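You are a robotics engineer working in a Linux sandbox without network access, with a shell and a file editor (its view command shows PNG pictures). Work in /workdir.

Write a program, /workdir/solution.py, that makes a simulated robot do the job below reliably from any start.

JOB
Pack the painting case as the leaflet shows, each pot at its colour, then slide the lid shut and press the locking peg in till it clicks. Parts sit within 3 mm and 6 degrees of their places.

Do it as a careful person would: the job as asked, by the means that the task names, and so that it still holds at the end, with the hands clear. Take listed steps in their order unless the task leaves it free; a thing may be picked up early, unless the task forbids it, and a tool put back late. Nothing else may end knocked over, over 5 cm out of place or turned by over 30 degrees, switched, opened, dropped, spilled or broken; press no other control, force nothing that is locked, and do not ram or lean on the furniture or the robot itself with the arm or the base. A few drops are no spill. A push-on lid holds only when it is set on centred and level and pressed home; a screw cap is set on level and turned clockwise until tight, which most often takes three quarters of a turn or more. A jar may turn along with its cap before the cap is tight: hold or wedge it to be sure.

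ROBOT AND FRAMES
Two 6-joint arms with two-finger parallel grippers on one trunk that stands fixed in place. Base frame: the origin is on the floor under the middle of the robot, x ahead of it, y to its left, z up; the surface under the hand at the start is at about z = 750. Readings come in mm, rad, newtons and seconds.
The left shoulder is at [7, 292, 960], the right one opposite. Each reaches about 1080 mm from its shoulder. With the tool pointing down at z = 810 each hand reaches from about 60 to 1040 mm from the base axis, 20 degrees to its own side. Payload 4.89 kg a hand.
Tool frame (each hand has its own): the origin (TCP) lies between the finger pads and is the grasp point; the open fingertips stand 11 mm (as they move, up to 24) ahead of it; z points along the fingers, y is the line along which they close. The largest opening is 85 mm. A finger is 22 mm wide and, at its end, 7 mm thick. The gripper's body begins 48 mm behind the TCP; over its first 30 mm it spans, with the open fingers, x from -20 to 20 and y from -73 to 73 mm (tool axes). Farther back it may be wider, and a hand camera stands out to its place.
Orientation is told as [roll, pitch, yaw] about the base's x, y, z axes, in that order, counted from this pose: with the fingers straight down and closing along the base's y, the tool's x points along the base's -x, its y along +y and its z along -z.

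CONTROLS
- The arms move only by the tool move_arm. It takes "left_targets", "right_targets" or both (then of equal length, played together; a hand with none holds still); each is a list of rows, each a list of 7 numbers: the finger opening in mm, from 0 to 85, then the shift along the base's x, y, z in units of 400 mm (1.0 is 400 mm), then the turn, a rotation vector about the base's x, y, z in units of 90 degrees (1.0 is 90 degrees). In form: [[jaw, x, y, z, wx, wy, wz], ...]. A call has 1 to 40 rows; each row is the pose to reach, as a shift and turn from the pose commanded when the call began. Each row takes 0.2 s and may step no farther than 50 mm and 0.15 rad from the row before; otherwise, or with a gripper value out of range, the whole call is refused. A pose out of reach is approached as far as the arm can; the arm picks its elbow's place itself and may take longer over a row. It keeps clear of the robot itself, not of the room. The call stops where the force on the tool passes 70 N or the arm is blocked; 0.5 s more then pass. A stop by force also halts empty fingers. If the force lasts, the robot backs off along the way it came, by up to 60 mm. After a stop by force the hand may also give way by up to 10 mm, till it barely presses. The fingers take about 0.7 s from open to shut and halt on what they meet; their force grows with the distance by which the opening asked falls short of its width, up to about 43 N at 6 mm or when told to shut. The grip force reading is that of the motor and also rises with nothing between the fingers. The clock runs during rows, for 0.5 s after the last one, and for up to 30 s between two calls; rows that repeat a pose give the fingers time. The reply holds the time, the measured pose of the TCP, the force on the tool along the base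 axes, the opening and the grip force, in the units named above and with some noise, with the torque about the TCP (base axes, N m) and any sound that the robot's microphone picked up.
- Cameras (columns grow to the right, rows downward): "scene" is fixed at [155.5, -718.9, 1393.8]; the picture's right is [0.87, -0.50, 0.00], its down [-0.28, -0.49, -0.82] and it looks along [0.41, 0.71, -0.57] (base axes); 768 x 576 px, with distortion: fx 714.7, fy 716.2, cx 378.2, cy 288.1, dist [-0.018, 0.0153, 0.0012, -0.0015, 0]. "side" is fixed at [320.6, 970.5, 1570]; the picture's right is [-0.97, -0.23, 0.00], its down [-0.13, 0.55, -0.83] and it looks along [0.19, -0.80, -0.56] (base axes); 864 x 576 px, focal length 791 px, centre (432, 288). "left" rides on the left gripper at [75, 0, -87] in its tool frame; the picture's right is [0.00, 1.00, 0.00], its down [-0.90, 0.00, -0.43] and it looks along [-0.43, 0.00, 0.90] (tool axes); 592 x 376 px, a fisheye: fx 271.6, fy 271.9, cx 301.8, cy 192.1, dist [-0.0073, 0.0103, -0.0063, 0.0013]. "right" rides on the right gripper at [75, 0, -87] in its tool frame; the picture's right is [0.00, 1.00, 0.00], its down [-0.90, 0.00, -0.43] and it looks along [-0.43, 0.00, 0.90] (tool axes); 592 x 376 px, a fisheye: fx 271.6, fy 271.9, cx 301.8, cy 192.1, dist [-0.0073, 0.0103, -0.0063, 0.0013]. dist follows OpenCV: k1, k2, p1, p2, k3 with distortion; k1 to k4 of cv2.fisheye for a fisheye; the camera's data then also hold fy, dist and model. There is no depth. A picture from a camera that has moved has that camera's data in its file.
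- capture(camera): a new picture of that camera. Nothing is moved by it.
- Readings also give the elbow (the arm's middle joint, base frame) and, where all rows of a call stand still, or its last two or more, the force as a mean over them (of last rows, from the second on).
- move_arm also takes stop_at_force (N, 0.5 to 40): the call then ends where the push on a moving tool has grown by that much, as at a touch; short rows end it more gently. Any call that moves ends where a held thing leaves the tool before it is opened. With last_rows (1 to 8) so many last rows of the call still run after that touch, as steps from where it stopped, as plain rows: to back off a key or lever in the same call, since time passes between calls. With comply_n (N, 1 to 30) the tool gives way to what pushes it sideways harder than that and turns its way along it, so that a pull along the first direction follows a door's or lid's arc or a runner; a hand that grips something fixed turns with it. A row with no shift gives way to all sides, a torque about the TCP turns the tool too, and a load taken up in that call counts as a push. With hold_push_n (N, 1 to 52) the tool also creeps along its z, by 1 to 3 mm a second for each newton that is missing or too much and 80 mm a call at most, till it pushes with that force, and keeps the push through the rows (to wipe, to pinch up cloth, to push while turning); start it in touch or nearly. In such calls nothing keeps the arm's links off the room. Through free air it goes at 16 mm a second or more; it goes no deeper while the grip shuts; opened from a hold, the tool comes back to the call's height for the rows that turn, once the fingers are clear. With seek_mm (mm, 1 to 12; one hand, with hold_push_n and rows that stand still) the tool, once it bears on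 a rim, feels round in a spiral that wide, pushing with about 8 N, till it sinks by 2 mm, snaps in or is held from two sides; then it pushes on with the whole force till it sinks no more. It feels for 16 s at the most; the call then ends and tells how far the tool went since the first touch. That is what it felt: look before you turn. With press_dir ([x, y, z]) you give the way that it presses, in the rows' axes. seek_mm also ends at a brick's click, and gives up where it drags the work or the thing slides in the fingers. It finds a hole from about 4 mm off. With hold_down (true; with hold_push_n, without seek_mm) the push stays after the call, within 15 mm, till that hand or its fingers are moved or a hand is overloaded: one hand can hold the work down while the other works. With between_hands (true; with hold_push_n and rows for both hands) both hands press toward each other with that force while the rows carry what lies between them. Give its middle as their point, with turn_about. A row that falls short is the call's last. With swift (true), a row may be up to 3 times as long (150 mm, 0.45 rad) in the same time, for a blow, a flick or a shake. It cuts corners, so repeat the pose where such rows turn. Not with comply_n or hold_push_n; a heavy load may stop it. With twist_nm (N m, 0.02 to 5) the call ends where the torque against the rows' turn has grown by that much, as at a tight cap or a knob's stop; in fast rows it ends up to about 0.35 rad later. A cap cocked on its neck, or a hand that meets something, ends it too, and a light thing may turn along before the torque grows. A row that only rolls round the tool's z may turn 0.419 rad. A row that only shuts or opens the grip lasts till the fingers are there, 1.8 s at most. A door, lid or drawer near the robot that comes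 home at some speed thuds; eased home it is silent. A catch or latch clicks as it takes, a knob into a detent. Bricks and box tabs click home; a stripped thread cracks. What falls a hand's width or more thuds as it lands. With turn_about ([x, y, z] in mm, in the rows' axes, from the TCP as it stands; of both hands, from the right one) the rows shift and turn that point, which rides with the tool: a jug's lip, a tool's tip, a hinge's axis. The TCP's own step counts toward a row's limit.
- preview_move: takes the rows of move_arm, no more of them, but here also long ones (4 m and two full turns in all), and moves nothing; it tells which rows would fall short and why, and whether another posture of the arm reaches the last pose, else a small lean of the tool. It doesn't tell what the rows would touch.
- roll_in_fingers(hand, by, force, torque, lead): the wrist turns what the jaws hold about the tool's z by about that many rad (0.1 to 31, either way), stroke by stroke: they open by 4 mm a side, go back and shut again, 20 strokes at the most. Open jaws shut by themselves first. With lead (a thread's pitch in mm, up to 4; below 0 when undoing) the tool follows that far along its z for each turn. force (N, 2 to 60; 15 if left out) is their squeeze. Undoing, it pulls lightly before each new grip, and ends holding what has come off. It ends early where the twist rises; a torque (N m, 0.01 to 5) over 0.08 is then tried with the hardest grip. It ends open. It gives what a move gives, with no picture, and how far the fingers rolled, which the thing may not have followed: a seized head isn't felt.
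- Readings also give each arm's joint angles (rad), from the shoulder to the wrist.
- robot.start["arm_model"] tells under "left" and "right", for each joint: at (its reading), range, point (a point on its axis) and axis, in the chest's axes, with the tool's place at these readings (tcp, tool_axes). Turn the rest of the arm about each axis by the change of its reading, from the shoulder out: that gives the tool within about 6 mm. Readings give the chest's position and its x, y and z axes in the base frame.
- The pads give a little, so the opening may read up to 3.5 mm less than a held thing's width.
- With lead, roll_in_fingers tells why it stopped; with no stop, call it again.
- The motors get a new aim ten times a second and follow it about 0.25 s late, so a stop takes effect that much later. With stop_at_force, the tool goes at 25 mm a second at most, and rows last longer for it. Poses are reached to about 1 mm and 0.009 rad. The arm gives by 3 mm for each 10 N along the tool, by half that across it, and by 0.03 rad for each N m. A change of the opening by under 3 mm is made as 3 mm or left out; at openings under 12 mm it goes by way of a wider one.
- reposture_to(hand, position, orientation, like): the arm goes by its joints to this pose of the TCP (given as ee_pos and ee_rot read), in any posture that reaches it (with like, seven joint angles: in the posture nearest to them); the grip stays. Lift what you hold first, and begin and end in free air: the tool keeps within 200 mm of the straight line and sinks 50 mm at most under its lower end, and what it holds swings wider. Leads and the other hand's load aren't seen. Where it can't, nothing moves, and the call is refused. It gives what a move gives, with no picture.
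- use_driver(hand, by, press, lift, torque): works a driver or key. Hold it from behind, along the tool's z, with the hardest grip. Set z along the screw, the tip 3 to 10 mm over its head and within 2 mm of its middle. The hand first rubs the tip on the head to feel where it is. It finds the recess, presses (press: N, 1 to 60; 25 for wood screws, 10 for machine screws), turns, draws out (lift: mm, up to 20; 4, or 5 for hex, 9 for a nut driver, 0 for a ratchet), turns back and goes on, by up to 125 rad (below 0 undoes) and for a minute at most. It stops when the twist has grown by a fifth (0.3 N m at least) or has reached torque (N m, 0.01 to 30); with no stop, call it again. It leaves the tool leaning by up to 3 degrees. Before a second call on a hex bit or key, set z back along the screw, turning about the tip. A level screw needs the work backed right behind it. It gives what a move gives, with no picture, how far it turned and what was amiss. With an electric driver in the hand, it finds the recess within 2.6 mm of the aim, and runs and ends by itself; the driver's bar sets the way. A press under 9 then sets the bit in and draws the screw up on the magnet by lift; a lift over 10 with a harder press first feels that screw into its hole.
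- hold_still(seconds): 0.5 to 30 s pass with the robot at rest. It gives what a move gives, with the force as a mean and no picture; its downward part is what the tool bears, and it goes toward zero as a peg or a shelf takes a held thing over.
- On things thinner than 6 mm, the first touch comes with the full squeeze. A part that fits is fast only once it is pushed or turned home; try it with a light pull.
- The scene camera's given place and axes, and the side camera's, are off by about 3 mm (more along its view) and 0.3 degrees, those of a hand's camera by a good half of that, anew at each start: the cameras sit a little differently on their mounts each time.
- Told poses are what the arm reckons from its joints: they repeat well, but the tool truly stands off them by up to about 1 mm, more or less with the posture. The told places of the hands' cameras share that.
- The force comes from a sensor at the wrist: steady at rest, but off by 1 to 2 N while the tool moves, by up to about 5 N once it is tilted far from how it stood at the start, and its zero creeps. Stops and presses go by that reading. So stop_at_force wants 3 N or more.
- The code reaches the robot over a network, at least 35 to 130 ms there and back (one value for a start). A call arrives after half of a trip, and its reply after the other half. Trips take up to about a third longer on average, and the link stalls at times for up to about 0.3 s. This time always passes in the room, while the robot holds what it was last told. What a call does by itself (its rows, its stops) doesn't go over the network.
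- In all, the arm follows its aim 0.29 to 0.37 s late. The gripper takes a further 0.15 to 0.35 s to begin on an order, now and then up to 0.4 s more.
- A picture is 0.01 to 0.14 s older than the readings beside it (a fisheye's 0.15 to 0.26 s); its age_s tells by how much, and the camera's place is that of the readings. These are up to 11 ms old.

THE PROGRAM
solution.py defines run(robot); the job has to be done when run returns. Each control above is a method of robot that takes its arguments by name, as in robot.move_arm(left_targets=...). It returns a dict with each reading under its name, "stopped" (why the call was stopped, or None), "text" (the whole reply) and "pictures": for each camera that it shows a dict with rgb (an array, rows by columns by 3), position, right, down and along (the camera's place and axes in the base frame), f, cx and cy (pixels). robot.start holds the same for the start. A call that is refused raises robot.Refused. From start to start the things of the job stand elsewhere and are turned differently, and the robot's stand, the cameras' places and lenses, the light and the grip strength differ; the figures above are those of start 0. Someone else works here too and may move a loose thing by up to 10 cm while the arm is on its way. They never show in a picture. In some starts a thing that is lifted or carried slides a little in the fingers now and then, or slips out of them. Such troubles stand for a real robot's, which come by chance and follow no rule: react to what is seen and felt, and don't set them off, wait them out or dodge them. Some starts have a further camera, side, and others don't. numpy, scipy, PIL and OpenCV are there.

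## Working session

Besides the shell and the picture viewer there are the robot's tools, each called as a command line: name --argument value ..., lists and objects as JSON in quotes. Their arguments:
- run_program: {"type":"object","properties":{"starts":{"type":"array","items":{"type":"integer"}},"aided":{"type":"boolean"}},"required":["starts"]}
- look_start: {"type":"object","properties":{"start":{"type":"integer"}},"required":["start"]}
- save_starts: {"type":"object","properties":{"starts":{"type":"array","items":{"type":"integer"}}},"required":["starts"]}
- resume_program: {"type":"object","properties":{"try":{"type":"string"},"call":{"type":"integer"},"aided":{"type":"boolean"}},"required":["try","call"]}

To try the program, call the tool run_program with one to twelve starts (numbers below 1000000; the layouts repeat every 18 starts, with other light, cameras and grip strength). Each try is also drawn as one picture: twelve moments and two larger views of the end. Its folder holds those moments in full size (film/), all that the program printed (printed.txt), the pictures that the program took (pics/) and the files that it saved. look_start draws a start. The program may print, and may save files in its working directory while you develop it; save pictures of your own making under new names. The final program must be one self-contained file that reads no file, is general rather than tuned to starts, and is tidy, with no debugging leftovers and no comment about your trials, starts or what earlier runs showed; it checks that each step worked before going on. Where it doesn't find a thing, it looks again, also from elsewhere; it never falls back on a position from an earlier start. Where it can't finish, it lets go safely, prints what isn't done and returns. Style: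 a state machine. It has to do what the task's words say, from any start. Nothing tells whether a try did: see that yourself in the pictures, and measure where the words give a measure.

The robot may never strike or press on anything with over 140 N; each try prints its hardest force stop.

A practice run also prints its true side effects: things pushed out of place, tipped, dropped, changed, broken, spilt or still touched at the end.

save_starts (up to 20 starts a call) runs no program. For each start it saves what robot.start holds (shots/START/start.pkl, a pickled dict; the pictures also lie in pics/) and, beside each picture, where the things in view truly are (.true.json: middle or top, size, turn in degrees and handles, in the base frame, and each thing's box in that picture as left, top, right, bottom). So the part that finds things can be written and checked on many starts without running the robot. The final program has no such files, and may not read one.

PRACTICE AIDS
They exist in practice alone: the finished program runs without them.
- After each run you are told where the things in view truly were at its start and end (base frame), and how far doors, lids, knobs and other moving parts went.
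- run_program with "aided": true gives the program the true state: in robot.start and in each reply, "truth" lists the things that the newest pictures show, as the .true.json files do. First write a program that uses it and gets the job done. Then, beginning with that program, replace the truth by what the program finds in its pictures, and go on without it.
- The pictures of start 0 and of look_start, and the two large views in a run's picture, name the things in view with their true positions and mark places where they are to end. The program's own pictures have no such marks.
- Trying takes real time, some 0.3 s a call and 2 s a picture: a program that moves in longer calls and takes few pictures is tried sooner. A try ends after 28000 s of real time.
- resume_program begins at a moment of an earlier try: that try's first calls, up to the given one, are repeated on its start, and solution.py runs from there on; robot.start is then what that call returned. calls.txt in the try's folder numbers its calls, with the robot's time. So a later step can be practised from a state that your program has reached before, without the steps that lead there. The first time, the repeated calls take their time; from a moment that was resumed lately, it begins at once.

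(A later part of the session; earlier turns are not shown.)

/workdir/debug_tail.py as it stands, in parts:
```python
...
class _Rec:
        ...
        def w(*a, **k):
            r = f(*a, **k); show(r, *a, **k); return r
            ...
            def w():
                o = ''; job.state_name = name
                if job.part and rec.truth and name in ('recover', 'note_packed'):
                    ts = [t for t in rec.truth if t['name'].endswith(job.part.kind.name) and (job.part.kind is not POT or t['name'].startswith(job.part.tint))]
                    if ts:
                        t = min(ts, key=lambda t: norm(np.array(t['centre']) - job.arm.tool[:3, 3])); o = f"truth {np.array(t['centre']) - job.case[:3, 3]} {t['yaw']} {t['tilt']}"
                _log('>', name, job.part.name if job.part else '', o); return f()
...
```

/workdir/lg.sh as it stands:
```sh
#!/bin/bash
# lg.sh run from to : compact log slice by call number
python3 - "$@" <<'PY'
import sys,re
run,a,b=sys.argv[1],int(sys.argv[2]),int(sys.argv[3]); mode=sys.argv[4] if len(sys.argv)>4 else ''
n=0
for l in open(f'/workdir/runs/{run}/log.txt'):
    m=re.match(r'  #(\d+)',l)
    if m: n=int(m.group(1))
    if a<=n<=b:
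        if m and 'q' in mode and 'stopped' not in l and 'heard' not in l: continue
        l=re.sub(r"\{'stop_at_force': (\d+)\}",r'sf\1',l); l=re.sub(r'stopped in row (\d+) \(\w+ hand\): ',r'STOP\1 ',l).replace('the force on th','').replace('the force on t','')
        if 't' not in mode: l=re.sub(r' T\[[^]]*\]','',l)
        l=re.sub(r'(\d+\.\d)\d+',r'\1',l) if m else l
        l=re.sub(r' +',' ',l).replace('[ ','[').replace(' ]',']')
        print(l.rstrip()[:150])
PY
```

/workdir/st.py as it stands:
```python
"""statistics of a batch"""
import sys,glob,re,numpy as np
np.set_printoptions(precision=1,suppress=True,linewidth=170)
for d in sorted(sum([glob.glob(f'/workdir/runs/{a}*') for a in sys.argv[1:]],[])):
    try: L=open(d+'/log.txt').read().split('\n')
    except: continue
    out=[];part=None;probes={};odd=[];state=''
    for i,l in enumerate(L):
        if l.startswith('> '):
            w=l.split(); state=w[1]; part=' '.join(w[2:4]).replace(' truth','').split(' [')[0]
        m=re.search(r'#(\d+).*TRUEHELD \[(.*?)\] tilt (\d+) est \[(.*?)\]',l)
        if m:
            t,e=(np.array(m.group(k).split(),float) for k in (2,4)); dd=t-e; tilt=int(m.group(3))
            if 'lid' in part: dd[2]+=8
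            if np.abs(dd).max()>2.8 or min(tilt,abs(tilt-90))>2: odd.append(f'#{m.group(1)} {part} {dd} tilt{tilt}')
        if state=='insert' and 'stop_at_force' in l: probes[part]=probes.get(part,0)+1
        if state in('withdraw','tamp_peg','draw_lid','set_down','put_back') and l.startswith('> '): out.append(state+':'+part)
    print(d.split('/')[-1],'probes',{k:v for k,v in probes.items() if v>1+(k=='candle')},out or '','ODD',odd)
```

run_program --starts '[37,38,39,40,41,42,43,44]'

```text
start 37: the program ran to its end; ended at 396 s after 211 calls; force stops 0; side effects: none; picture: runs/016_start37/film.png
truly, at the start (base frame, mm): notched rib middle [580.0, 175.0, 772.0], turned -90.0 degrees; notched rib middle [580.0, 225.0, 772.0], turned -90.0 degrees; blank candle middle [397.0, 229.0, 778.0], turned 0.0 degrees; blank candle middle [449.0, 229.0, 778.0], turned 0.0 degrees; kit brush middle [635.0, -264.0, 777.0], turned 180.0 degrees; red paint pot middle [458.0, -283.0, 774.0], turned -175.0 degrees; green paint pot middle [545.0, -199.0, 774.0], turned 111.0 degrees; blue paint pot middle [550.0, -296.0, 774.0], turned -38.0 degrees; yellow paint pot middle [432.0, -180.0, 774.0], turned -107.0 degrees; sliding lid middle [389.0, 23.0, 777.0], turned -84.0 degrees; locking peg middle [365.0, -206.0, 775.0], turned 57.0 degrees; painting case middle [565.0, -19.0, 783.0], turned -90.0 degrees; case leaflet middle [811.0, -95.0, 883.0], turned -88.0 degrees; case kit board middle [520.0, -15.0, 764.0], turned -90.0 degrees
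truly, at the end (base frame, mm): notched rib middle [565.0, -84.0, 777.0], turned -90.0 degrees; notched rib middle [565.0, -18.0, 777.0], turned -90.0 degrees; blank candle middle [531.0, -54.0, 784.0], turned 180.0 degrees; blank candle middle [600.0, -54.0, 784.0], turned 0.0 degrees; kit brush middle [565.0, -52.0, 785.0], turned 180.0 degrees; red paint pot middle [589.0, 80.0, 779.0], turned -174.0 degrees; green paint pot middle [588.0, 46.0, 779.0], turned 111.0 degrees; blue paint pot middle [540.0, 81.0, 779.0], turned -37.0 degrees; yellow paint pot middle [540.0, 46.0, 779.0], turned -106.0 degrees; sliding lid middle [564.0, -19.0, 808.0], turned -90.0 degrees; locking peg middle [565.0, -133.0, 802.0], turned 57.0 degrees; painting case middle [565.0, -16.0, 783.0], turned -90.0 degrees; case kit board middle [520.0, -12.0, 764.0], turned -90.0 degrees; tea towel middle [772.0, 600.0, 753.0], its own corners [[886.0, 767.0, 751.0], [881.0, 765.0, 753.0], [882.0, 758.0, 754.0], [882.0, 754.0, 756.0]], 26% lying open; case leaflet middle [811.0, -95.0, 883.0], turned -88.0 degrees
211 The case is packed, shut and locked.
calls 211 cpu 19

start 38: the program ran to its end; ended at 445 s after 235 calls; force stops 0; side effects: none; picture: runs/016_start38/film.png
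truly, at the start (base frame, mm): notched rib middle [580.0, 125.0, 772.0], turned -90.0 degrees; notched rib middle [580.0, 175.0, 772.0], turned -90.0 degrees; blank candle middle [397.0, 179.0, 778.0], turned 0.0 degrees; blank candle middle [449.0, 179.0, 778.0], turned 0.0 degrees; kit brush middle [635.0, -314.0, 777.0], turned 180.0 degrees; red paint pot middle [546.0, -410.0, 774.0], turned 34.0 degrees; green paint pot middle [597.0, -257.0, 774.0], turned 46.0 degrees; blue paint pot middle [585.0, -334.0, 774.0], turned -12.0 degrees; yellow paint pot middle [533.0, -291.0, 774.0], turned 77.0 degrees; sliding lid middle [420.0, -83.0, 777.0], turned -90.0 degrees; locking peg middle [454.0, -316.0, 775.0], turned 39.0 degrees; painting case middle [565.0, -69.0, 783.0], turned -90.0 degrees; case kit board middle [520.0, -65.0, 764.0], turned -90.0 degrees; case leaflet middle [849.0, -52.0, 883.0], turned -80.0 degrees
truly, at the end (base frame, mm): notched rib middle [566.0, -134.0, 777.0], turned -90.0 degrees; notched rib middle [565.0, -68.0, 777.0], turned -90.0 degrees; blank candle middle [531.0, -104.0, 784.0], turned -180.0 degrees; blank candle middle [600.0, -104.0, 784.0], turned 0.0 degrees; kit brush middle [566.0, -102.0, 785.0], turned -180.0 degrees; red paint pot middle [589.0, 30.0, 779.0], turned 34.0 degrees; green paint pot middle [589.0, -4.0, 779.0], turned 47.0 degrees; blue paint pot middle [541.0, 30.0, 779.0], turned -12.0 degrees; yellow paint pot middle [541.0, -3.0, 779.0], turned 77.0 degrees; sliding lid middle [565.0, -69.0, 808.0], turned -90.0 degrees; locking peg middle [565.0, -183.0, 802.0], turned 38.0 degrees; painting case middle [565.0, -66.0, 783.0], turned -90.0 degrees; case kit board middle [520.0, -62.0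, 764.0], turned -90.0 degrees; tea towel middle [772.0, 550.0, 753.0], its own corners [[886.0, 717.0, 751.0], [881.0, 715.0, 753.0], [882.0, 708.0, 754.0], [882.0, 704.0, 756.0]], 26% lying open
171 lid: it slipped out of the fingers
235 The case is packed, shut and locked.
calls 235 cpu 21

start 39: the program ran to its end; ended at 364 s after 211 calls; force stops 0; side effects: none; picture: runs/016_start39/film.png
truly, at the start (base frame, mm): notched rib middle [730.0, 175.0, 772.0], turned -90.0 degrees; notched rib middle [730.0, 225.0, 772.0], turned -90.0 degrees; blank candle middle [547.0, 229.0, 778.0], turned 0.0 degrees; blank candle middle [599.0, 229.0, 778.0], turned 0.0 degrees; kit brush middle [786.0, -264.0, 777.0], turned -180.0 degrees; red paint pot middle [656.0, -291.0, 774.0], turned 165.0 degrees; green paint pot middle [698.0, -180.0, 774.0], turned 142.0 degrees; blue paint pot middle [715.0, -275.0, 774.0], turned -90.0 degrees; yellow paint pot middle [647.0, -246.0, 774.0], turned 98.0 degrees; sliding lid middle [570.0, -33.0, 777.0], turned -90.0 degrees; locking peg middle [586.0, -186.0, 775.0], turned 17.0 degrees; case kit board middle [670.0, -15.0, 764.0], turned -90.0 degrees; painting case middle [715.0, -19.0, 783.0], turned -90.0 degrees
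truly, at the end (base frame, mm): notched rib middle [715.0, -85.0, 777.0], turned -90.0 degrees; notched rib middle [715.0, -19.0, 777.0], turned -90.0 degrees; blank candle middle [681.0, -56.0, 784.0], turned 180.0 degrees; blank candle middle [750.0, -55.0, 784.0], turned 0.0 degrees; kit brush middle [715.0, -53.0, 785.0], turned 0.0 degrees; red paint pot middle [739.0, 79.0, 779.0], turned 167.0 degrees; green paint pot middle [739.0, 45.0, 779.0], turned 142.0 degrees; blue paint pot middle [691.0, 80.0, 779.0], turned -89.0 degrees; yellow paint pot middle [691.0, 45.0, 779.0], turned 99.0 degrees; sliding lid middle [714.0, -21.0, 808.0], turned -90.0 degrees; locking peg middle [715.0, -134.0, 802.0], turned 16.0 degrees; painting case middle [715.0, -17.0, 783.0], turned -90.0 degrees; case kit board middle [670.0, -14.0, 764.0], turned -90.0 degrees; tea towel middle [921.0, 600.0, 753.0], its own corners [[1035.0, 767.0, 751.0], [1031.0, 766.0, 753.0], [1032.0, 759.0, 754.0], [1032.0, 754.0, 756.0]], 26% lying open
211 The case is packed, shut and locked.
calls 211 cpu 20

start 40: the program ran to its end; ended at 375 s after 206 calls; force stops 0; side effects: none; picture: runs/016_start40/film.png
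truly, at the start (base frame, mm): notched rib middle [730.0, 125.0, 772.0], turned -90.0 degrees; notched rib middle [730.0, 175.0, 772.0], turned -90.0 degrees; blank candle middle [547.0, 179.0, 778.0], turned 0.0 degrees; blank candle middle [599.0, 179.0, 778.0], turned 0.0 degrees; kit brush middle [786.0, -314.0, 777.0], turned -180.0 degrees; red paint pot middle [590.0, -327.0, 774.0], turned -164.0 degrees; green paint pot middle [690.0, -241.0, 774.0], turned 51.0 degrees; blue paint pot middle [719.0, -424.0, 774.0], turned 149.0 degrees; yellow paint pot middle [613.0, -238.0, 774.0], turned 16.0 degrees; sliding lid middle [570.0, -83.0, 777.0], turned -90.0 degrees; locking peg middle [491.0, -289.0, 766.0], turned -7.0 degrees; case kit board middle [670.0, -65.0, 764.0], turned -90.0 degrees; painting case middle [715.0, -69.0, 783.0], turned -90.0 degrees
truly, at the end (base frame, mm): notched rib middle [716.0, -133.0, 777.0], turned -90.0 degrees; notched rib middle [715.0, -67.0, 777.0], turned -90.0 degrees; blank candle middle [681.0, -104.0, 784.0], turned -180.0 degrees; blank candle middle [750.0, -103.0, 784.0], turned 0.0 degrees; kit brush middle [716.0, -101.0, 785.0], turned -180.0 degrees; red paint pot middle [739.0, 31.0, 779.0], turned -164.0 degrees; green paint pot middle [739.0, -3.0, 779.0], turned 51.0 degrees; blue paint pot middle [691.0, 31.0, 779.0], turned 149.0 degrees; yellow paint pot middle [691.0, -3.0, 779.0], turned 15.0 degrees; sliding lid middle [715.0, -69.0, 808.0], turned -90.0 degrees; locking peg middle [716.0, -182.0, 802.0], turned -7.0 degrees; painting case middle [715.0, -65.0, 783.0], turned -90.0 degrees; case kit board middle [670.0, -62.0, 764.0], turned -90.0 degrees; tea towel middle [921.0, 550.0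, 753.0], its own corners [[1035.0, 717.0, 751.0], [1031.0, 716.0, 753.0], [1032.0, 709.0, 754.0], [1032.0, 704.0, 756.0]], 26% lying open
206 The case is packed, shut and locked.
calls 206 cpu 19

start 41: the program ran to its end; ended at 476 s after 266 calls; force stops 0; side effects: none; picture: runs/016_start41/film.png
truly, at the start (base frame, mm): notched rib middle [630.0, 175.0, 772.0], turned -90.0 degrees; notched rib middle [630.0, 225.0, 772.0], turned -90.0 degrees; blank candle middle [447.0, 229.0, 778.0], turned 0.0 degrees; blank candle middle [499.0, 229.0, 778.0], turned 0.0 degrees; kit brush middle [685.0, -264.0, 777.0], turned 180.0 degrees; red paint pot middle [501.0, -353.0, 774.0], turned -174.0 degrees; green paint pot middle [569.0, -174.0, 774.0], turned -109.0 degrees; blue paint pot middle [653.0, -304.0, 774.0], turned 175.0 degrees; yellow paint pot middle [491.0, -261.0, 774.0], turned -134.0 degrees; sliding lid middle [470.0, -33.0, 777.0], turned -90.0 degrees; locking peg middle [423.0, -212.0, 775.0], turned -151.0 degrees; painting case middle [615.0, -19.0, 783.0], turned -90.0 degrees; case kit board middle [570.0, -15.0, 764.0], turned -90.0 degrees
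truly, at the end (base frame, mm): notched rib middle [614.0, -85.0, 777.0], turned -90.0 degrees; notched rib middle [615.0, -19.0, 777.0], turned -90.0 degrees; blank candle middle [580.0, -55.0, 784.0], turned 180.0 degrees; blank candle middle [650.0, -56.0, 784.0], turned 0.0 degrees; kit brush middle [614.0, -53.0, 785.0], turned 180.0 degrees; red paint pot middle [639.0, 79.0, 779.0], turned -174.0 degrees; green paint pot middle [638.0, 45.0, 779.0], turned -109.0 degrees; blue paint pot middle [590.0, 79.0, 779.0], turned 175.0 degrees; yellow paint pot middle [591.0, 45.0, 779.0], turned -135.0 degrees; sliding lid middle [614.0, -20.0, 808.0], turned -90.0 degrees; locking peg middle [614.0, -134.0, 802.0], turned 11.0 degrees; painting case middle [614.0, -17.0, 783.0], turned -90.0 degrees; case kit board middle [570.0, -14.0, 764.0], turned -90.0 degrees; tea towel middle [822.0, 600.0, 753.0], its own corners [[936.0, 767.0, 751.0], [931.0, 765.0, 753.0], [932.0, 758.0, 754.0], [932.0, 754.0, 756.0]], 26% lying open
30 rib: it slipped out of the fingers
222 peg: it slipped out of the fingers
266 The case is packed, shut and locked.
calls 266 cpu 28

start 42: the program ran to its end; ended at 388 s after 225 calls; force stops 0; side effects: none; picture: runs/016_start42/film.png
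truly, at the start (base frame, mm): notched rib middle [530.0, 75.0, 772.0], turned -90.0 degrees; notched rib middle [530.0, 125.0, 772.0], turned -90.0 degrees; blank candle middle [347.0, 129.0, 778.0], turned 0.0 degrees; blank candle middle [399.0, 129.0, 778.0], turned 0.0 degrees; kit brush middle [586.0, -364.0, 777.0], turned -180.0 degrees; red paint pot middle [492.0, -371.0, 774.0], turned 4.0 degrees; green paint pot middle [524.0, -278.0, 774.0], turned -177.0 degrees; blue paint pot middle [552.0, -466.0, 774.0], turned 115.0 degrees; yellow paint pot middle [435.0, -322.0, 774.0], turned -22.0 degrees; sliding lid middle [370.0, -133.0, 777.0], turned -90.0 degrees; locking peg middle [327.0, -334.0, 775.0], turned 25.0 degrees; painting case middle [515.0, -119.0, 783.0], turned -90.0 degrees; case kit board middle [470.0, -115.0, 764.0], turned -90.0 degrees; case leaflet middle [787.0, -69.0, 883.0], turned -87.0 degrees
truly, at the end (base frame, mm): notched rib middle [515.0, -183.0, 777.0], turned -90.0 degrees; notched rib middle [515.0, -117.0, 777.0], turned -90.0 degrees; blank candle middle [480.0, -154.0, 784.0], turned 180.0 degrees; blank candle middle [550.0, -154.0, 784.0], turned 0.0 degrees; kit brush middle [515.0, -151.0, 785.0], turned -180.0 degrees; red paint pot middle [538.0, -19.0, 779.0], turned 5.0 degrees; green paint pot middle [538.0, -53.0, 779.0], turned -176.0 degrees; blue paint pot middle [490.0, -19.0, 779.0], turned 116.0 degrees; yellow paint pot middle [490.0, -53.0, 779.0], turned -22.0 degrees; sliding lid middle [515.0, -119.0, 808.0], turned -90.0 degrees; locking peg middle [515.0, -232.0, 802.0], turned 26.0 degrees; painting case middle [515.0, -115.0, 783.0], turned -90.0 degrees; case kit board middle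 [470.0, -112.0, 764.0], turned -90.0 degrees; tea towel middle [721.0, 500.0, 753.0], its own corners [[836.0, 667.0, 751.0], [831.0, 665.0, 753.0], [832.0, 659.0, 754.0], [832.0, 654.0, 756.0]], 26% lying open
225 The case is packed, shut and locked.
calls 225 cpu 20

start 43: the program ran to its end; ended at 363 s after 204 calls; force stops 0; side effects: none; picture: runs/016_start43/film.png
truly, at the start (base frame, mm): notched rib middle [630.0, 275.0, 772.0], turned -90.0 degrees; notched rib middle [630.0, 325.0, 772.0], turned -90.0 degrees; blank candle middle [447.0, 329.0, 778.0], turned 0.0 degrees; blank candle middle [499.0, 329.0, 778.0], turned 0.0 degrees; kit brush middle [685.0, -164.0, 777.0], turned 180.0 degrees; red paint pot middle [567.0, -273.0, 774.0], turned 31.0 degrees; green paint pot middle [603.0, -82.0, 774.0], turned 117.0 degrees; blue paint pot middle [607.0, -196.0, 774.0], turned 42.0 degrees; yellow paint pot middle [528.0, -154.0, 774.0], turned 107.0 degrees; sliding lid middle [470.0, 67.0, 777.0], turned -90.0 degrees; locking peg middle [408.0, -163.0, 775.0], turned 27.0 degrees; painting case middle [615.0, 81.0, 783.0], turned -90.0 degrees; case kit board middle [570.0, 85.0, 764.0], turned -90.0 degrees; case leaflet middle [876.0, 25.0, 883.0], turned -97.0 degrees
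truly, at the end (base frame, mm): notched rib middle [616.0, 15.0, 777.0], turned -90.0 degrees; notched rib middle [615.0, 81.0, 777.0], turned -90.0 degrees; blank candle middle [581.0, 45.0, 784.0], turned -180.0 degrees; blank candle middle [651.0, 45.0, 784.0], turned 0.0 degrees; kit brush middle [616.0, 47.0, 785.0], turned -179.0 degrees; red paint pot middle [639.0, 179.0, 779.0], turned 32.0 degrees; green paint pot middle [639.0, 146.0, 779.0], turned 118.0 degrees; blue paint pot middle [591.0, 179.0, 779.0], turned 42.0 degrees; yellow paint pot middle [591.0, 145.0, 779.0], turned 107.0 degrees; sliding lid middle [616.0, 80.0, 808.0], turned -90.0 degrees; locking peg middle [616.0, -34.0, 802.0], turned 28.0 degrees; painting case middle [615.0, 83.0, 783.0], turned -90.0 degrees; case kit board middle [570.0, 87.0, 764.0], turned -90.0 degrees; tea towel middle [822.0, 700.0, 753.0], its own corners [[936.0, 867.0, 751.0], [931.0, 865.0, 753.0], [932.0, 858.0, 754.0], [932.0, 854.0, 756.0]], 26% lying open
204 The case is packed, shut and locked.
calls 204 cpu 19

start 44: the program ran to its end; ended at 378 s after 208 calls; force stops 0; side effects: none; picture: runs/016_start44/film.png
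truly, at the start (base frame, mm): notched rib middle [530.0, 225.0, 772.0], turned -90.0 degrees; notched rib middle [530.0, 275.0, 772.0], turned -90.0 degrees; blank candle middle [347.0, 279.0, 778.0], turned 0.0 degrees; blank candle middle [399.0, 279.0, 778.0], turned 0.0 degrees; kit brush middle [585.0, -214.0, 777.0], turned 180.0 degrees; red paint pot middle [392.0, -212.0, 774.0], turned 134.0 degrees; green paint pot middle [501.0, -131.0, 774.0], turned -46.0 degrees; blue paint pot middle [528.0, -287.0, 774.0], turned 93.0 degrees; yellow paint pot middle [396.0, -134.0, 774.0], turned 80.0 degrees; sliding lid middle [370.0, 17.0, 777.0], turned -90.0 degrees; locking peg middle [295.0, -176.0, 766.0], turned 165.0 degrees; case leaflet middle [785.0, 97.0, 883.0], turned -88.0 degrees; painting case middle [515.0, 31.0, 783.0], turned -90.0 degrees; case kit board middle [470.0, 35.0, 764.0], turned -90.0 degrees
truly, at the end (base frame, mm): notched rib middle [515.0, -35.0, 777.0], turned -90.0 degrees; notched rib middle [515.0, 32.0, 777.0], turned -90.0 degrees; blank candle middle [479.0, -5.0, 784.0], turned 0.0 degrees; blank candle middle [550.0, -5.0, 784.0], turned 0.0 degrees; kit brush middle [515.0, -3.0, 785.0], turned -180.0 degrees; red paint pot middle [539.0, 130.0, 779.0], turned 134.0 degrees; green paint pot middle [539.0, 96.0, 779.0], turned -47.0 degrees; blue paint pot middle [490.0, 130.0, 779.0], turned 93.0 degrees; yellow paint pot middle [491.0, 95.0, 779.0], turned 79.0 degrees; sliding lid middle [514.0, 30.0, 808.0], turned -90.0 degrees; locking peg middle [515.0, -83.0, 802.0], turned 166.0 degrees; painting case middle [515.0, 34.0, 783.0], turned -90.0 degrees; case kit board middle [470.0, 37.0, 764.0], turned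 -90.0 degrees; tea towel middle [722.0, 650.0, 753.0], its own corners [[836.0, 817.0, 751.0], [831.0, 815.0, 753.0], [832.0, 808.0, 754.0], [832.0, 804.0, 756.0]], 26% lying open
208 The case is packed, shut and locked.
calls 208 cpu 19
```

```bash
cd /workdir && python3 st.py 016; ./lg.sh 016_start38 165 182 q | head -50; echo -----; ./lg.sh 016_start41 28 44 q | head -40; echo ----; ./lg.sh 016_start41 216 270 
```

```text
016_start37 probes {} ['draw_lid:lid', 'withdraw:lid'] ODD []
016_start38 probes {} ['draw_lid:lid', 'withdraw:lid', 'draw_lid:lid', 'withdraw:lid', 'draw_lid:lid', 'withdraw:lid'] ODD []
016_start39 probes {} ['draw_lid:lid', 'withdraw:lid'] ODD []
016_start40 probes {'peg': 2}  ODD []
016_start41 probes {'peg': 3} ['set_down:rib', 'set_down:peg', 'tamp_peg:peg'] ODD []
016_start42 probes {} ['draw_lid:lid', 'withdraw:lid', 'draw_lid:lid', 'withdraw:lid', 'draw_lid:lid', 'withdraw:lid'] ODD []
016_start43 probes {}  ODD []
016_start44 probes {'yellow pot': 2, 'green pot': 2}  ODD []
 best pink 1 2 0.81 [-144.27 -15.11 10.82] z[0.01 -0.01 1.] x[1. 0. -0.01]
 best pink 2 4 0.78 [-144.35 -14.64 10.59] z[0.01 -0.01 1.] x[1. 0. -0.01]
> grasp lid
> align lid
 #171 321.1 r5 p[-144.8 -42.7 87.6] r[0.2 -0.6 90.0] F[-0.4, 0.5, -0.8] w0.0 STOP5 the held thing
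!! lid: it slipped out of the fingers
> recover lid
 best pink 1 1 0.87 [-142.81 -17.18 11.86] z[0. -0. 1.] x[1. 0.02 -0.]
 best brass 1 4 0.65 [-108.69 -249.79 13.47] z[0.01 -0.02 1.] x[1. 0.02 -0.01]
> search lid
> locate lid
 best pink 1 2 0.81 [-141.85 -17.61 11.25] z[0.01 -0.01 1.] x[1. 0.02 -0.01]
 best pink 2 4 0.79 [-142.15 -17.32 10.54] z[0.01 -0.01 1.] x[1. 0.02 -0.01]
> grasp lid
> align lid
-----
> align rib
 #30 56.9 l14 p[23.1 -40.5 88.4] r[0.0 0. -0.2] F[0.6, 0.3, 0.3] w0.0 STOP10 the held thing
!! rib: it slipped out of the fingers
> recover rib
 best blue 1 4 0.91 [38.94 -286.7 13.53] z[-0.01 0.05 1.] x[1. -0.03 0.01]
 best yellow 1 4 0.92 [-123.76 -243.07 14.68] z[0.02 0.04 1.] x[1. 0.03 -0.03]
 best green 1 2 0.79 [-45.99 -155.89 14.35] z[0.01 0.03 1.] x[0.99 0.13 -0.01]
 best purple 1 2 0.74 [73.46 -248.78 13.35] z[0.01 1. -0.03] x[0. -0.03 -1.]
 best brown 1 1 0.64 [14.61 25.67 34.5] z[0.1 -0.99 -0.03] x[0.97 0.09 0.21]
 best brown 1 3 0.89 [14.41 245.28 11.35] z[0. -0.01 1.] x[-1. -0.01 0.]
> search rib
> locate rib
 best brown 1 2 0.79 [15.3 27.18 32.02] z[0.05 -1. 0.03] x[0.92 0.06 0.4]
 best brown 2 3 0.78 [15.48 27.48 31.77] z[0.04 -1. 0.04] x[0.91 0.05 0.4]
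> grasp rib
> set_down rib
 fit brown 0.81 [-0.15 0.19 0.01] [0.01 -0.01 -0.]
 fit brown 0.86 [-0.63 0.37 0.73] [0.03 -0.38 0.]
 #44 86.4 l12 p[-32.0 321.1 24.] r[-0.2 59.9 99.6] F[0.2, 1.3, -1.7] w47.2 sf3 STOP12
----
 #216 capture right
 best brass 1 4 0.79 [-192.29 -195.55 11.74] z[-0.01 -0.02 1.] x[0.99 -0.11 0.01]
 #217 383.9 r6 p[-193.3 -197.2 91.6] r[0.6 1.0 -89.9] F[-0.1, 0.7, 0.7] w28.8
 #218 capture right
 best brass 2 6 0.78 [-190.65 -193.33 17.1] z[-0. -0.02 1.] x[0.98 0.19 0.01]
> grasp peg
 #219 387.1 r10 p[-191.1 -193.7 45.7] r[0.2 0.6 -89.9] F[-0.2, 0.7, 0.9] w28.8 sf5
 #220 388.4 r1 p[-191.0 -193.8 45.8] r[0. 1.0 -89.9] F[0.3, 0.8, 1.2] w15.1
> align peg
 #221 390.3 r6 p[-191.1 -193.7 112.2] r[0. 1.0 -89.9] F[-0.4, 0.4, -0.6] w14.8
 #222 392.3 r12 p[-16.5 -187.5 112.2] r[0. 0.1 -89.9] F[-0.2, 1.0, 0.1] w0.0 STOP8 the held thing
!! peg: it slipped out of the fingers
> recover peg
 #223 393.6 r1 p[-16.3 -187.3 112.1] r[0. 0.1 -89.9] F[0.2, 0.6, 0.6] w24.8
 #224 397.4 r16 p[-16.4 -187.7 215.1] r[0.1 -0.1 -0.2] F[-0.2, 0.2, 0.4] w84.8
 #225 capture right
 best brass 1 2 0.68 [-22.63 -183.31 7.78] z[-0.03 0.01 1.] x[1. -0.04 0.03]
> search peg
> locate peg
 #226 401.7 r16 p[30.7 -183.3 127.8] r[1.5 -0.1 -89.9] F[0.0, 0.8, 0.5] w84.8
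 #227 capture right
 best brass 1 4 0.92 [-24.5 -184.48 13.07] z[0.01 0.01 -1.] x[0.99 0.14 0.01]
 #228 404.5 r8 p[-24.5 -146.8 93.1] r[0.5 -28.9 -90.1] F[-0.6, -0.6, 1.9] w28.4
 #229 capture right
 best brass 2 6 0.84 [-23.64 -183.42 15.75] z[0. 0.01 -1.] x[1. 0.08 0.]
> grasp peg
 #230 409.0 r15 p[-23.9 -167.7 28.3] r[0.5 -28.9 -90.1] F[-1.3, -0.5, 2.1] w28.4 sf5
 #231 410.5 r1 p[-23.8 -167.6 28.5] r[0.0 -29.3 -90.0] F[-1.3, -0.5, 3.0] w14.8
> set_down peg
 #232 412.4 r6 p[-23.9 -167.8 95.6] r[0.0 -29.3 -90.0] F[-1.0, -0.8, 1.2] w14.8
 #233 416.2 r16 p[-59.8 -240.0 199.9] r[0. 0. -0.2] F[-0.2, 0.8, -0.2] w14.8
 #234 capture right
 fit brass 0.83 [-0.04 0.78 -0.] [-0. -0. 0.01]
 fit brass 0.86 [-0.24 0.75 0.82] [-0.01 -4.52 0.06]
 #235 420.5 r17 p[-48.5 -256.1 48.4] r[-0.1 59.9 -100.1] F[0.5, 1.7, -1.3] w14.8
 #236 423.5 r12 p[-48.2 -255.9 23.5] r[-0.1 59.9 -100.1] F[0.9, 2.5, -0.4] w14.8 sf3 STOP12 the force on
 #237 425.2 r1 p[-48.2 -255.9 23.5] r[-0.1 59.9 -100.1] F[1.0, 2.2, -0.9] w22.3
 #238 426.4 r3 p[-54.0 -285.6 41.4] r[-0.1 59.9 -100.1] F[0.7, 2.4, -1.2] w22.3
> search peg
> locate peg
 #239 427.5 r2 p[-54.4 -285.7 88.4] r[-0.1 59.9 -100.2] F[0.5, 1.6, -1.5] w22.3
 #240 431.3 r16 p[15.2 -217.7 127.9] r[0. -29.9 -99.8] F[-1.4, -0.8, 1.5] w84.8
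 #241 capture right
 best brass 1 7 0.9 [-47.75 -243.56 5.53] z[0.17 0.99 -0.01] x[0.98 -0.17 0.08]
 #242 433.6 r6 p[-41.7 -206.9 93.6] r[0. -30.3 -99.2] F[-1.1, -0.5, 1.5] w29.2
 #243 capture right
 best brass 2 12 0.88 [-47.09 -242.59 6.71] z[0.17 0.99 -0.01] x[0.98 -0.17 0.11]
> grasp peg
 #244 438.2 r15 p[-44.8 -228.8 27.9] r[-0.1 -30.4 -99.8] F[-1.0, -0.4, 1.5] w29.2 sf5
 #245 439.7 r1 p[-44.8 -228.8 27.9] r[-0.1 -30.4 -99.8] F[-1.0, -0.5, 1.9] w14.8
> align peg
 #246 441.5 r6 p[-45.1 -229.0 95.6] r[-0.1 -30.4 -99.8] F[-0.8, -0.5, 0.4] w14.8
 #247 445.4 r16 p[0.0 -208.6 96.4] r[-0.1 60.1 -90.3] F[0.2, 1.8, -2.3] w14.8
 #248 capture right
 fit brass 0.37 [0.08 -0.11 0.01] [-0. -0. -0.02]
 fit brass 0.82 [0.01 -0.56 2.28] [0.01 1.29 0.13]
 fit brass 0.81 [0.23 -0.59 5.46] [0.01 12.75 0.12]
 fit brass 0.8 [-0.31 -0.53 -0.46] [0.01 -10.18 0.1]
 fit brass 0.8 [0.39 -0.63 8.93] [0. 24.29 0.1]
 fit brass 0.59 [-0.27 -0.48 7.15] [-0.01 -0.92 -0.05]
 fit pink 0.79 [-0.32 2.27 -0.] [-0. 0. -0.14]
> insert peg
 #249 447.1 r4 p[0.2 -139.7 78.4] r[0.4 58.7 -89.9] F[1.3, 2.2, -1.7] w14.8
 #250 448.9 r10 p[0.8 -140.7 68.8] r[0.5 58.9 -89.9] F[3.2, 2.2, -1.0] w14.8 sf7 STOP6
 #251 450.2 r3 p[-0.2 -139.2 70.4] r[0.6 58.7 -89.3] F[3.5, 1.2, -1.7] w14.8
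 #252 451.5 r7 p[-0.1 -139.0 68.2] r[0.4 58.7 -89.6] F[1.5, 2.4, -1.2] w14.8 sf7 STOP4
 #253 452.8 r3 p[-0.4 -140.4 69.9] r[0.2 58.7 -90.1] F[0.4, 1.5, -1.6] w14.8
 #254 454.6 r7 p[0.7 -140.7 64.1] r[0.6 58.7 -90.1] F[3.4, 1.6, -2.1] w14.8 sf7 STOP6
> press_peg peg
 #255 456.8 r12 p[0.9 -140.9 63.9] r[0.1 59.1 -90.1] F[1.1, 2.8, 0.7] w14.8 sf26 STOP8
 #256 458.1 r1 p[-0.4 -140.8 63.8] r[-0.2 58.9 -90.5] F[-0.1, 1.9, 1.8] w22.3
 #257 459.4 r3 p[-0.7 -170.3 81.4] r[-0.4 58.7 -90.7] F[1.4, 2.0, -2.1] w22.3
> tamp_peg peg
 #258 460.2 r1 p[-1.4 -170.1 88.0] r[-1.3 58.5 -91.3] F[0.8, 2.1, -1.9] w22.3
 #259 463.3 r12 p[-0.2 -116.7 100.0] r[-0.1 -0.5 -90.3] F[0.1, 0.0, 0.4] w0.0
 #260 467.7 r19 p[-0.3 -117.3 81.7] r[0.1 -0.6 -90.3] F[-4.0, -3.4, 24.1] w0.0 sf26 ['heard: snap']
 #261 469.0 r3 p[-1.1 -116.8 101.5] r[-0.2 -0.5 -90.3] F[0.1, 0.6, 0.1] w0.0
> check peg
 #262 470.7 r5 p[-0.4 -101.7 99.3] r[0. -0.2 -90.3] F[0.0, 0.3, 1.1] w85.1
 #263 capture right
 fit pink 0.77 [0.21 -2.68 0.] [-0. 0. -0.02]
 fit brass 0.84 [0.8 0.47 -0.01] [0.07 0.02 0.05]
> note_packed peg
> choose peg
> finish
 #264 471.7 r1 p[-0.7 -99.0 99.3] r[0. -0.2 -90.3] F[-0.5, 0.1, 0.7] w85.1
 #265 474.9 r13 p[-60.0 -369.6 219.3] r[0.1 -0.2 -0.1] F[0.2, 0.7, 0.5] w85.1
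 #266 475.8 l1 p[-58.6 368.7 219.3] r[0.1 0.2 -0.1] F[0.0, -0.1, -0.4] w85.1
!! The case is packed, shut and locked.
```

```bash
cd /workdir && grep -n -A4 "> check brush" runs/016_start39/log.txt | cut -c1-100; grep "^>" runs/016_start42/log.txt | awk '{printf "%s ", $2}' | sed 's/choose/\n/g'
```

```text
336:> check brush 
337-  #163 282.9 r5 p[ -0.74 -21.39  99.81] r[ 0.06  0.11 90.13] F[-0.3, -0.3, 0.1] T[0.03, -0.04, -
338-  #164 capture right 
339-    case 0.96 [-0.03 -0.05 -0.38  0.03]
340-    fit purple 0.84 [-0.04  0.61 -0.05] [-0.2   0.   -0.39]
find_case calibrate 
 search locate grasp align enter_rib release check note_packed 
 search locate grasp align enter_rib release check note_packed 
 search locate grasp align insert release check note_packed 
 search locate grasp align insert release check note_packed 
 search locate grasp align insert release check note_packed 
 search locate grasp align insert release check note_packed 
 search locate grasp align insert release check note_packed 
 search locate grasp align insert release check note_packed 
 search locate grasp align insert release check note_packed 
 search locate grasp align enter_lid draw_lid withdraw align enter_lid draw_lid withdraw align enter_lid draw_lid withdraw align enter_lid slide_lid release check note_packed 
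 search locate grasp align insert press_peg check note_packed 
 finish 
```

```bash
cd /workdir && cat > lid.sh <<'E'
for r in "$@"; do echo "== $r"; awk '/> grasp lid/{p=1} /> check lid/{p=0} p' runs/$r/log.txt | grep -v "^> \(align\|withdraw\|release\)" | sed -E "s/\{'stop_at_force': ([0-9]+)\}/sf\1/; s/stopped in row ([0-9]+).*/STOP\1/; s/ +/ /g; s/\[ /[/g; s/ \]/]/g; s/ w[0-9.]+//; s/^ #([0-9]+) [0-9.]+ /#\1 /"; done
E
bash lid.sh 016_start42 016_start37 016_start43
```

```text
== 016_start42
> grasp lid 
#169 r10 p[-143.61 -41.35 38.27] r[0.11 0.17 90.01] F[-0.4, -0.2, -0.6] T[0.06, -0.03, 0.02] sf5 
#170 r1 p[-143.61 -41.35 38.27] r[0.11 0.17 90.01] F[-0.1, -0.2, -0.2] T[0.03, 0.01, 0.01] 
#171 r5 p[-144.21 -41.65 86.87] r[0.11 0.17 90.01] F[0.0, 0.4, -1.5] T[-0.05, 0.0, 0.0] 
#172 r15 p[1.19 -267.15 86.77] r[0.11 0.17 90.01] F[0.2, 0.5, -1.2] T[-0.08, 0.04, -0.01] 
 #173 capture right 
 fit pink 0.72 [-0.1 0.34 0.] [0.02 0.01 -0.16]
 fit pink 0.72 [-0.2 0.42 0.42] [0.14 0.29 -0.21]
> enter_lid lid 
#174 r2 p[1.49 -267.25 77.27] r[0.4 -0.23 90.01] F[0.0, -0.1, -0.9] T[0.01, 0.01, 0.0] 
#175 r3 p[1.09 -267.75 70.47] r[0.23 0.29 90.01] F[0.0, 0.2, -1.3] T[-0.02, 0.01, 0.0] sf6 
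#176 r12 p[1.39 -230.25 71.27] r[0.11 0.29 90.01] F[0.5, 0.2, -1.3] T[-0.02, 0.08, -0.01] sf4 STOP12
> draw_lid lid 
#177 r8 p[1.59 -267.65 70.87] r[0.11 0.29 90.01] F[0.0, 0.5, -1.4] T[-0.08, 0.01, 0.0] sf12 
#178 r4 p[1.69 -267.65 95.57] r[0.11 0.29 90.01] F[0.3, 0.1, -1.0] T[-0.01, 0.06, -0.01] 
#179 r5 p[1.29 -267.65 87.07] r[0.11 0.29 90.01] F[-0.3, 0.3, -1.2] T[-0.05, -0.02, 0.01] 
 #180 capture right 
 fit pink 0.71 [-0.06 -0.24 0.01] [0.01 -0.03 -0.04]
 fit pink 0.75 [-0.08 -0.23 -0.1] [0.07 -0.24 -0.04]
> enter_lid lid 
#181 r2 p[1.49 -267.75 76.27] r[0.11 0.29 90.01] F[-0.1, -0.1, -0.7] T[0.02, -0.01, 0.02] 
#182 r4 p[1.39 -267.65 70.17] r[0.29 0.8 89.5] F[0.6, 0.6, -0.1] T[0.08, 0.04, 0.03] sf6 
#183 r12 p[1.19 -262.45 70.17] r[0.29 0.92 89.5] F[-0.4, 0.3, -0.6] T[0.03, -0.07, 0.01] sf4 STOP3
> draw_lid lid 
#184 r2 p[0.99 -267.15 70.87] r[0.11 0.23 90.24] F[0.2, 1.0, -1.2] T[-0.15, 0.05, 0.0] sf12 
#185 r4 p[0.99 -267.55 95.27] r[0.11 0.23 90.24] F[0.3, -0.1, -1.8] T[0.0, 0.04, 0.0] 
#186 r5 p[0.89 -267.35 87.07] r[0.11 0.23 90.24] F[-0.3, 0.3, -1.1] T[-0.05, -0.03, 0.01] 
 #187 capture right 
 fit pink 0.73 [0.04 0.07 0.02] [0.01 -0.03 0.01]
 fit pink 0.75 [0.03 0.09 0.11] [0.09 -0.19 0.]
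> enter_lid lid 
#188 r2 p[0.99 -267.55 77.17] r[0.11 0.23 90.24] F[-0.6, 0.6, -1.3] T[-0.08, -0.07, 0.02] 
#189 r3 p[1.19 -267.25 71.97] r[0.29 0.86 90.18] F[0.5, 0.2, -1.6] T[-0.04, 0.08, 0.01] sf6 
#190 r12 p[1.19 -227.95 71.97] r[0.23 0.86 90.18] F[0.0, 0.5, -1.2] T[-0.1, 0.02, -0.04] sf4 STOP12
> draw_lid lid 
#191 r8 p[1.49 -267.45 71.27] r[0.29 0.86 90.18] F[0.4, 0.4, -1.3] T[-0.07, 0.07, 0.01] sf12 
#192 r4 p[0.99 -267.35 95.97] r[0.52 0.52 89.73] F[0.1, 0.1, -1.8] T[-0.02, 0.01, -0.01] 
#193 r5 p[1.29 -267.75 87.07] r[0.23 0.29 89.73] F[0.0, 0.1, -1.2] T[-0.01, 0.0, 0.02] 
 #194 capture right 
 fit pink 0.76 [-0.19 0.14 -0.01] [0.01 0. 0.]
 fit pink 0.77 [-0.26 0.15 -0.02] [0.04 -0.01 0.01]
> enter_lid lid 
#195 r2 p[1.39 -267.75 77.07] r[0.23 0.29 89.73] F[0.4, 0.5, -1.4] T[-0.07, 0.06, 0.02] 
#196 r3 p[1.59 -267.85 70.97] r[0.4 1.03 90.18] F[0.0, 0.9, -1.1] T[-0.13, 0.01, 0.0] sf6 
#197 r12 p[1.09 -221.15 70.77] r[0.4 1.03 90.18] F[0.0, 0.3, -1.3] T[-0.06, -0.01, -0.02] sf4 
> slide_lid lid 
#198 r14 p[1.19 -151.35 70.07] r[0.23 0.52 90.24] F[-0.4, -0.1, -2.6] T[-0.25, -0.11, 0.04] sf5 
#199 r15 p[0.49 -80.65 70.17] r[0.23 0.29 90.18] F[0.3, -0.5, -3.5] T[-0.05, 0.07, 0.01] sf5 
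#200 r12 p[0.39 -27.55 70.37] r[0.17 0.17 90.13] F[-0.9, 1.0, -3.4] T[-0.26, -0.17, 0.06] sf5 STOP12
#201 r6 p[0.69 -26.55 70.57] r[0.17 0.29 90.13] F[-0.3, -6.4, -2.4] T[-0.12, -0.04, 0.02] 
#202 r1 p[0.69 -26.75 70.37] r[0.17 0.17 90.13] F[0.0, 0.4, -0.3] T[-0.06, 0.0, 0.01] 
#203 r3 p[0.79 -24.15 105.37] r[0.17 0.17 90.13] F[0.0, -0.1, -0.7] T[0.02, 0.02, 0.0] 
== 016_start37
> grasp lid 
#169 r10 p[-171.48 15.63 38.51] r[0.17 -0.11 96.2] F[-0.3, -0.2, 0.3] T[0.01, -0.04, 0.02] sf5 
#170 r1 p[-171.58 15.53 38.31] r[-0.17 -0.11 96.2] F[0.0, -0.2, 0.4] T[0.0, 0.03, 0.02] 
#171 r5 p[-171.68 15.63 87.41] r[-0.17 -0.11 96.2] F[0.0, 0.0, -0.7] T[-0.04, 0.0, 0.0] 
#172 r18 p[0.52 -266.87 85.91] r[-0.17 0.17 90.3] F[-0.3, 0.2, -0.6] T[-0.06, -0.03, 0.01] 
 #173 capture right 
 fit pink 0.7 [-0.14 -0.46 -0.02] [-0.01 0.03 -0.35]
 fit pink 0.7 [-0.23 -0.45 0.11] [-0.04 0.33 -0.38]
> enter_lid lid 
#174 r2 p[0.52 -267.07 76.21] r[0. -0.29 89.78] F[-0.1, 0.2, -1.2] T[-0.05, -0.02, 0.01] 
#175 r3 p[0.82 -266.57 71.51] r[-0.17 0.11 89.9] F[-0.4, -0.9, 1.3] T[0.24, -0.09, 0.03] sf6 
#176 r12 p[0.62 -229.57 70.31] r[0. 0.74 90.01] F[-0.6, 0.0, -1.2] T[-0.04, -0.08, 0.0] sf4 STOP12
> draw_lid lid 
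#177 r8 p[-0.08 -267.87 70.91] r[-0.23 -0.29 90.01] F[0.2, -0.3, -1.1] T[0.01, 0.04, 0.0] sf12 
#178 r4 p[-0.58 -268.07 95.61] r[-0.23 -0.29 90.01] F[0.0, -0.1, -1.0] T[-0.02, 0.0, 0.0] 
#179 r5 p[-0.28 -267.97 86.61] r[-0.23 -0.29 90.01] F[-0.8, 0.1, -0.5] T[-0.05, -0.11, 0.01] 
 #180 capture right 
 fit pink 0.48 [-0.32 -0.13 0.03] [0. -0.05 0.25]
 fit pink 0.69 [-0.27 -0.12 -0.5] [0.3 -1.87 0.02]
 fit pink 0.69 [1.86 -0.14 5.62] [0.29 10.19 0.06]
 fit pink 0.68 [-3.55 -0.11 -6.08] [0.3 -13.96 -0.02]
 fit pink 0.69 [2.74 -0.16 11.95] [0.29 22.2 0.11]
 fit pink 0.38 [-7.12 -0.13 2.58] [-0. -6.71 0.48]
> enter_lid lid 
#181 r2 p[0.02 -267.47 76.91] r[0.29 1.49 90.01] F[-0.4, 0.3, -0.5] T[-0.08, -0.07, 0.02] 
#182 r4 p[-0.48 -266.67 70.61] r[0.17 2.01 90.01] F[-0.5, -0.3, -0.7] T[0.0, -0.07, 0.01] sf6 
#183 r12 p[0.12 -219.67 69.91] r[0.17 2.01 90.01] F[-0.4, -0.4, -1.4] T[0.01, -0.07, 0.0] sf4 
> slide_lid lid 
#184 r14 p[0.12 -150.37 69.91] r[0.29 1.72 89.95] F[-0.5, -0.5, -1.0] T[0.0, -0.06, 0.0] sf5 
#185 r15 p[-0.08 -80.27 70.31] r[0.29 1.72 89.95] F[0.3, -0.8, -2.6] T[-0.04, -0.18, 0.05] sf5 
#186 r12 p[-0.18 -26.57 69.71] r[0.29 1.72 89.95] F[0.2, -0.6, -1.5] T[0.01, -0.01, -0.01] sf5 STOP12
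#187 r6 p[-0.18 -26.07 70.11] r[0.4 1.78 90.01] F[-0.8, -9.9, 0.5] T[0.01, 0.02, 0.0] 
#188 r1 p[-0.18 -26.17 69.81] r[0.29 1.78 90.01] F[-0.3, -0.7, 0.1] T[0.08, -0.05, 0.0] 
#189 r3 p[-0.58 -22.57 105.21] r[0.29 1.72 90.01] F[0.1, 0.1, -0.5] T[-0.03, 0.0, -0.01] 
== 016_start43
> grasp lid 
#169 r11 p[-143.76 -40.92 38.52] r[0. -0.29 89.78] F[-0.1, 0.4, 0.3] T[-0.05, -0.02, 0.01] sf5 
#170 r1 p[-143.76 -40.92 38.72] r[0. -0.29 89.78] F[0.0, 0.3, 0.9] T[-0.14, -0.06, 0.0] 
#171 r4 p[-144.46 -41.52 86.82] r[0.11 -0.29 89.78] F[0.1, -0.1, -0.5] T[-0.02, 0.01, -0.01] 
#172 r15 p[-0.36 -267.02 86.82] r[0. -0.4 89.78] F[-0.2, 0.8, -0.7] T[-0.14, -0.02, 0.0] 
 #173 capture right 
 fit pink 0.65 [-0.14 1.39 0.01] [-0. 0.01 -0.02]
 fit pink 0.67 [-0.32 1.41 0.84] [-0.01 0.45 -0.04]
 fit pink 0.67 [1.83 1.41 6.76] [-0.01 12.46 -0.04]
 fit pink 0.67 [-3.61 1.4 -4.58] [-0.01 -11.61 -0.03]
 fit pink 0.67 [2.75 1.41 12.95] [-0.01 24.46 -0.04]
 fit pink 0.65 [-7.88 1.38 -9.21] [-0.01 -23.67 -0.01]
> enter_lid lid 
#174 r2 p[0.94 -267.12 76.82] r[0. -0.4 89.78] F[-0.1, 1.2, -1.0] T[-0.19, -0.02, 0.02] 
#175 r3 p[1.54 -267.02 71.42] r[0. 0.29 89.9] F[-0.3, 0.3, 0.1] T[0.02, 0.02, 0.05] sf6 
#176 r12 p[1.14 -219.92 70.92] r[0. 0.29 89.78] F[-0.3, 0.1, -0.7] T[-0.02, -0.06, 0.01] sf4 
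> slide_lid lid 
#177 r14 p[1.44 -150.52 70.62] r[-0.11 -0.17 89.9] F[-0.1, 0.1, -1.8] T[-0.23, 0.03, -0.02] sf5 
#178 r14 p[1.44 -81.32 70.32] r[0. -0.4 89.78] F[0.1, -0.5, -2.2] T[-0.28, -0.02, -0.03] sf5 
#179 r12 p[1.24 -29.42 70.62] r[0.11 -0.69 89.9] F[-0.1, 1.1, -4.2] T[-0.15, -0.02, 0.03] sf5 STOP12
#180 r6 p[1.74 -28.22 70.82] r[0.11 -0.69 89.9] F[-1.4, -4.8, -2.0] T[-0.1, 0.0, 0.08] 
#181 r1 p[1.64 -28.32 70.72] r[0.11 -0.8 89.9] F[-0.2, 0.7, -0.1] T[-0.11, -0.04, 0.01] 
#182 r3 p[1.74 -26.42 105.82] r[0. -0.8 89.9] F[-0.1, 0.7, -0.2] T[-0.1, -0.02, 0.0] 
```

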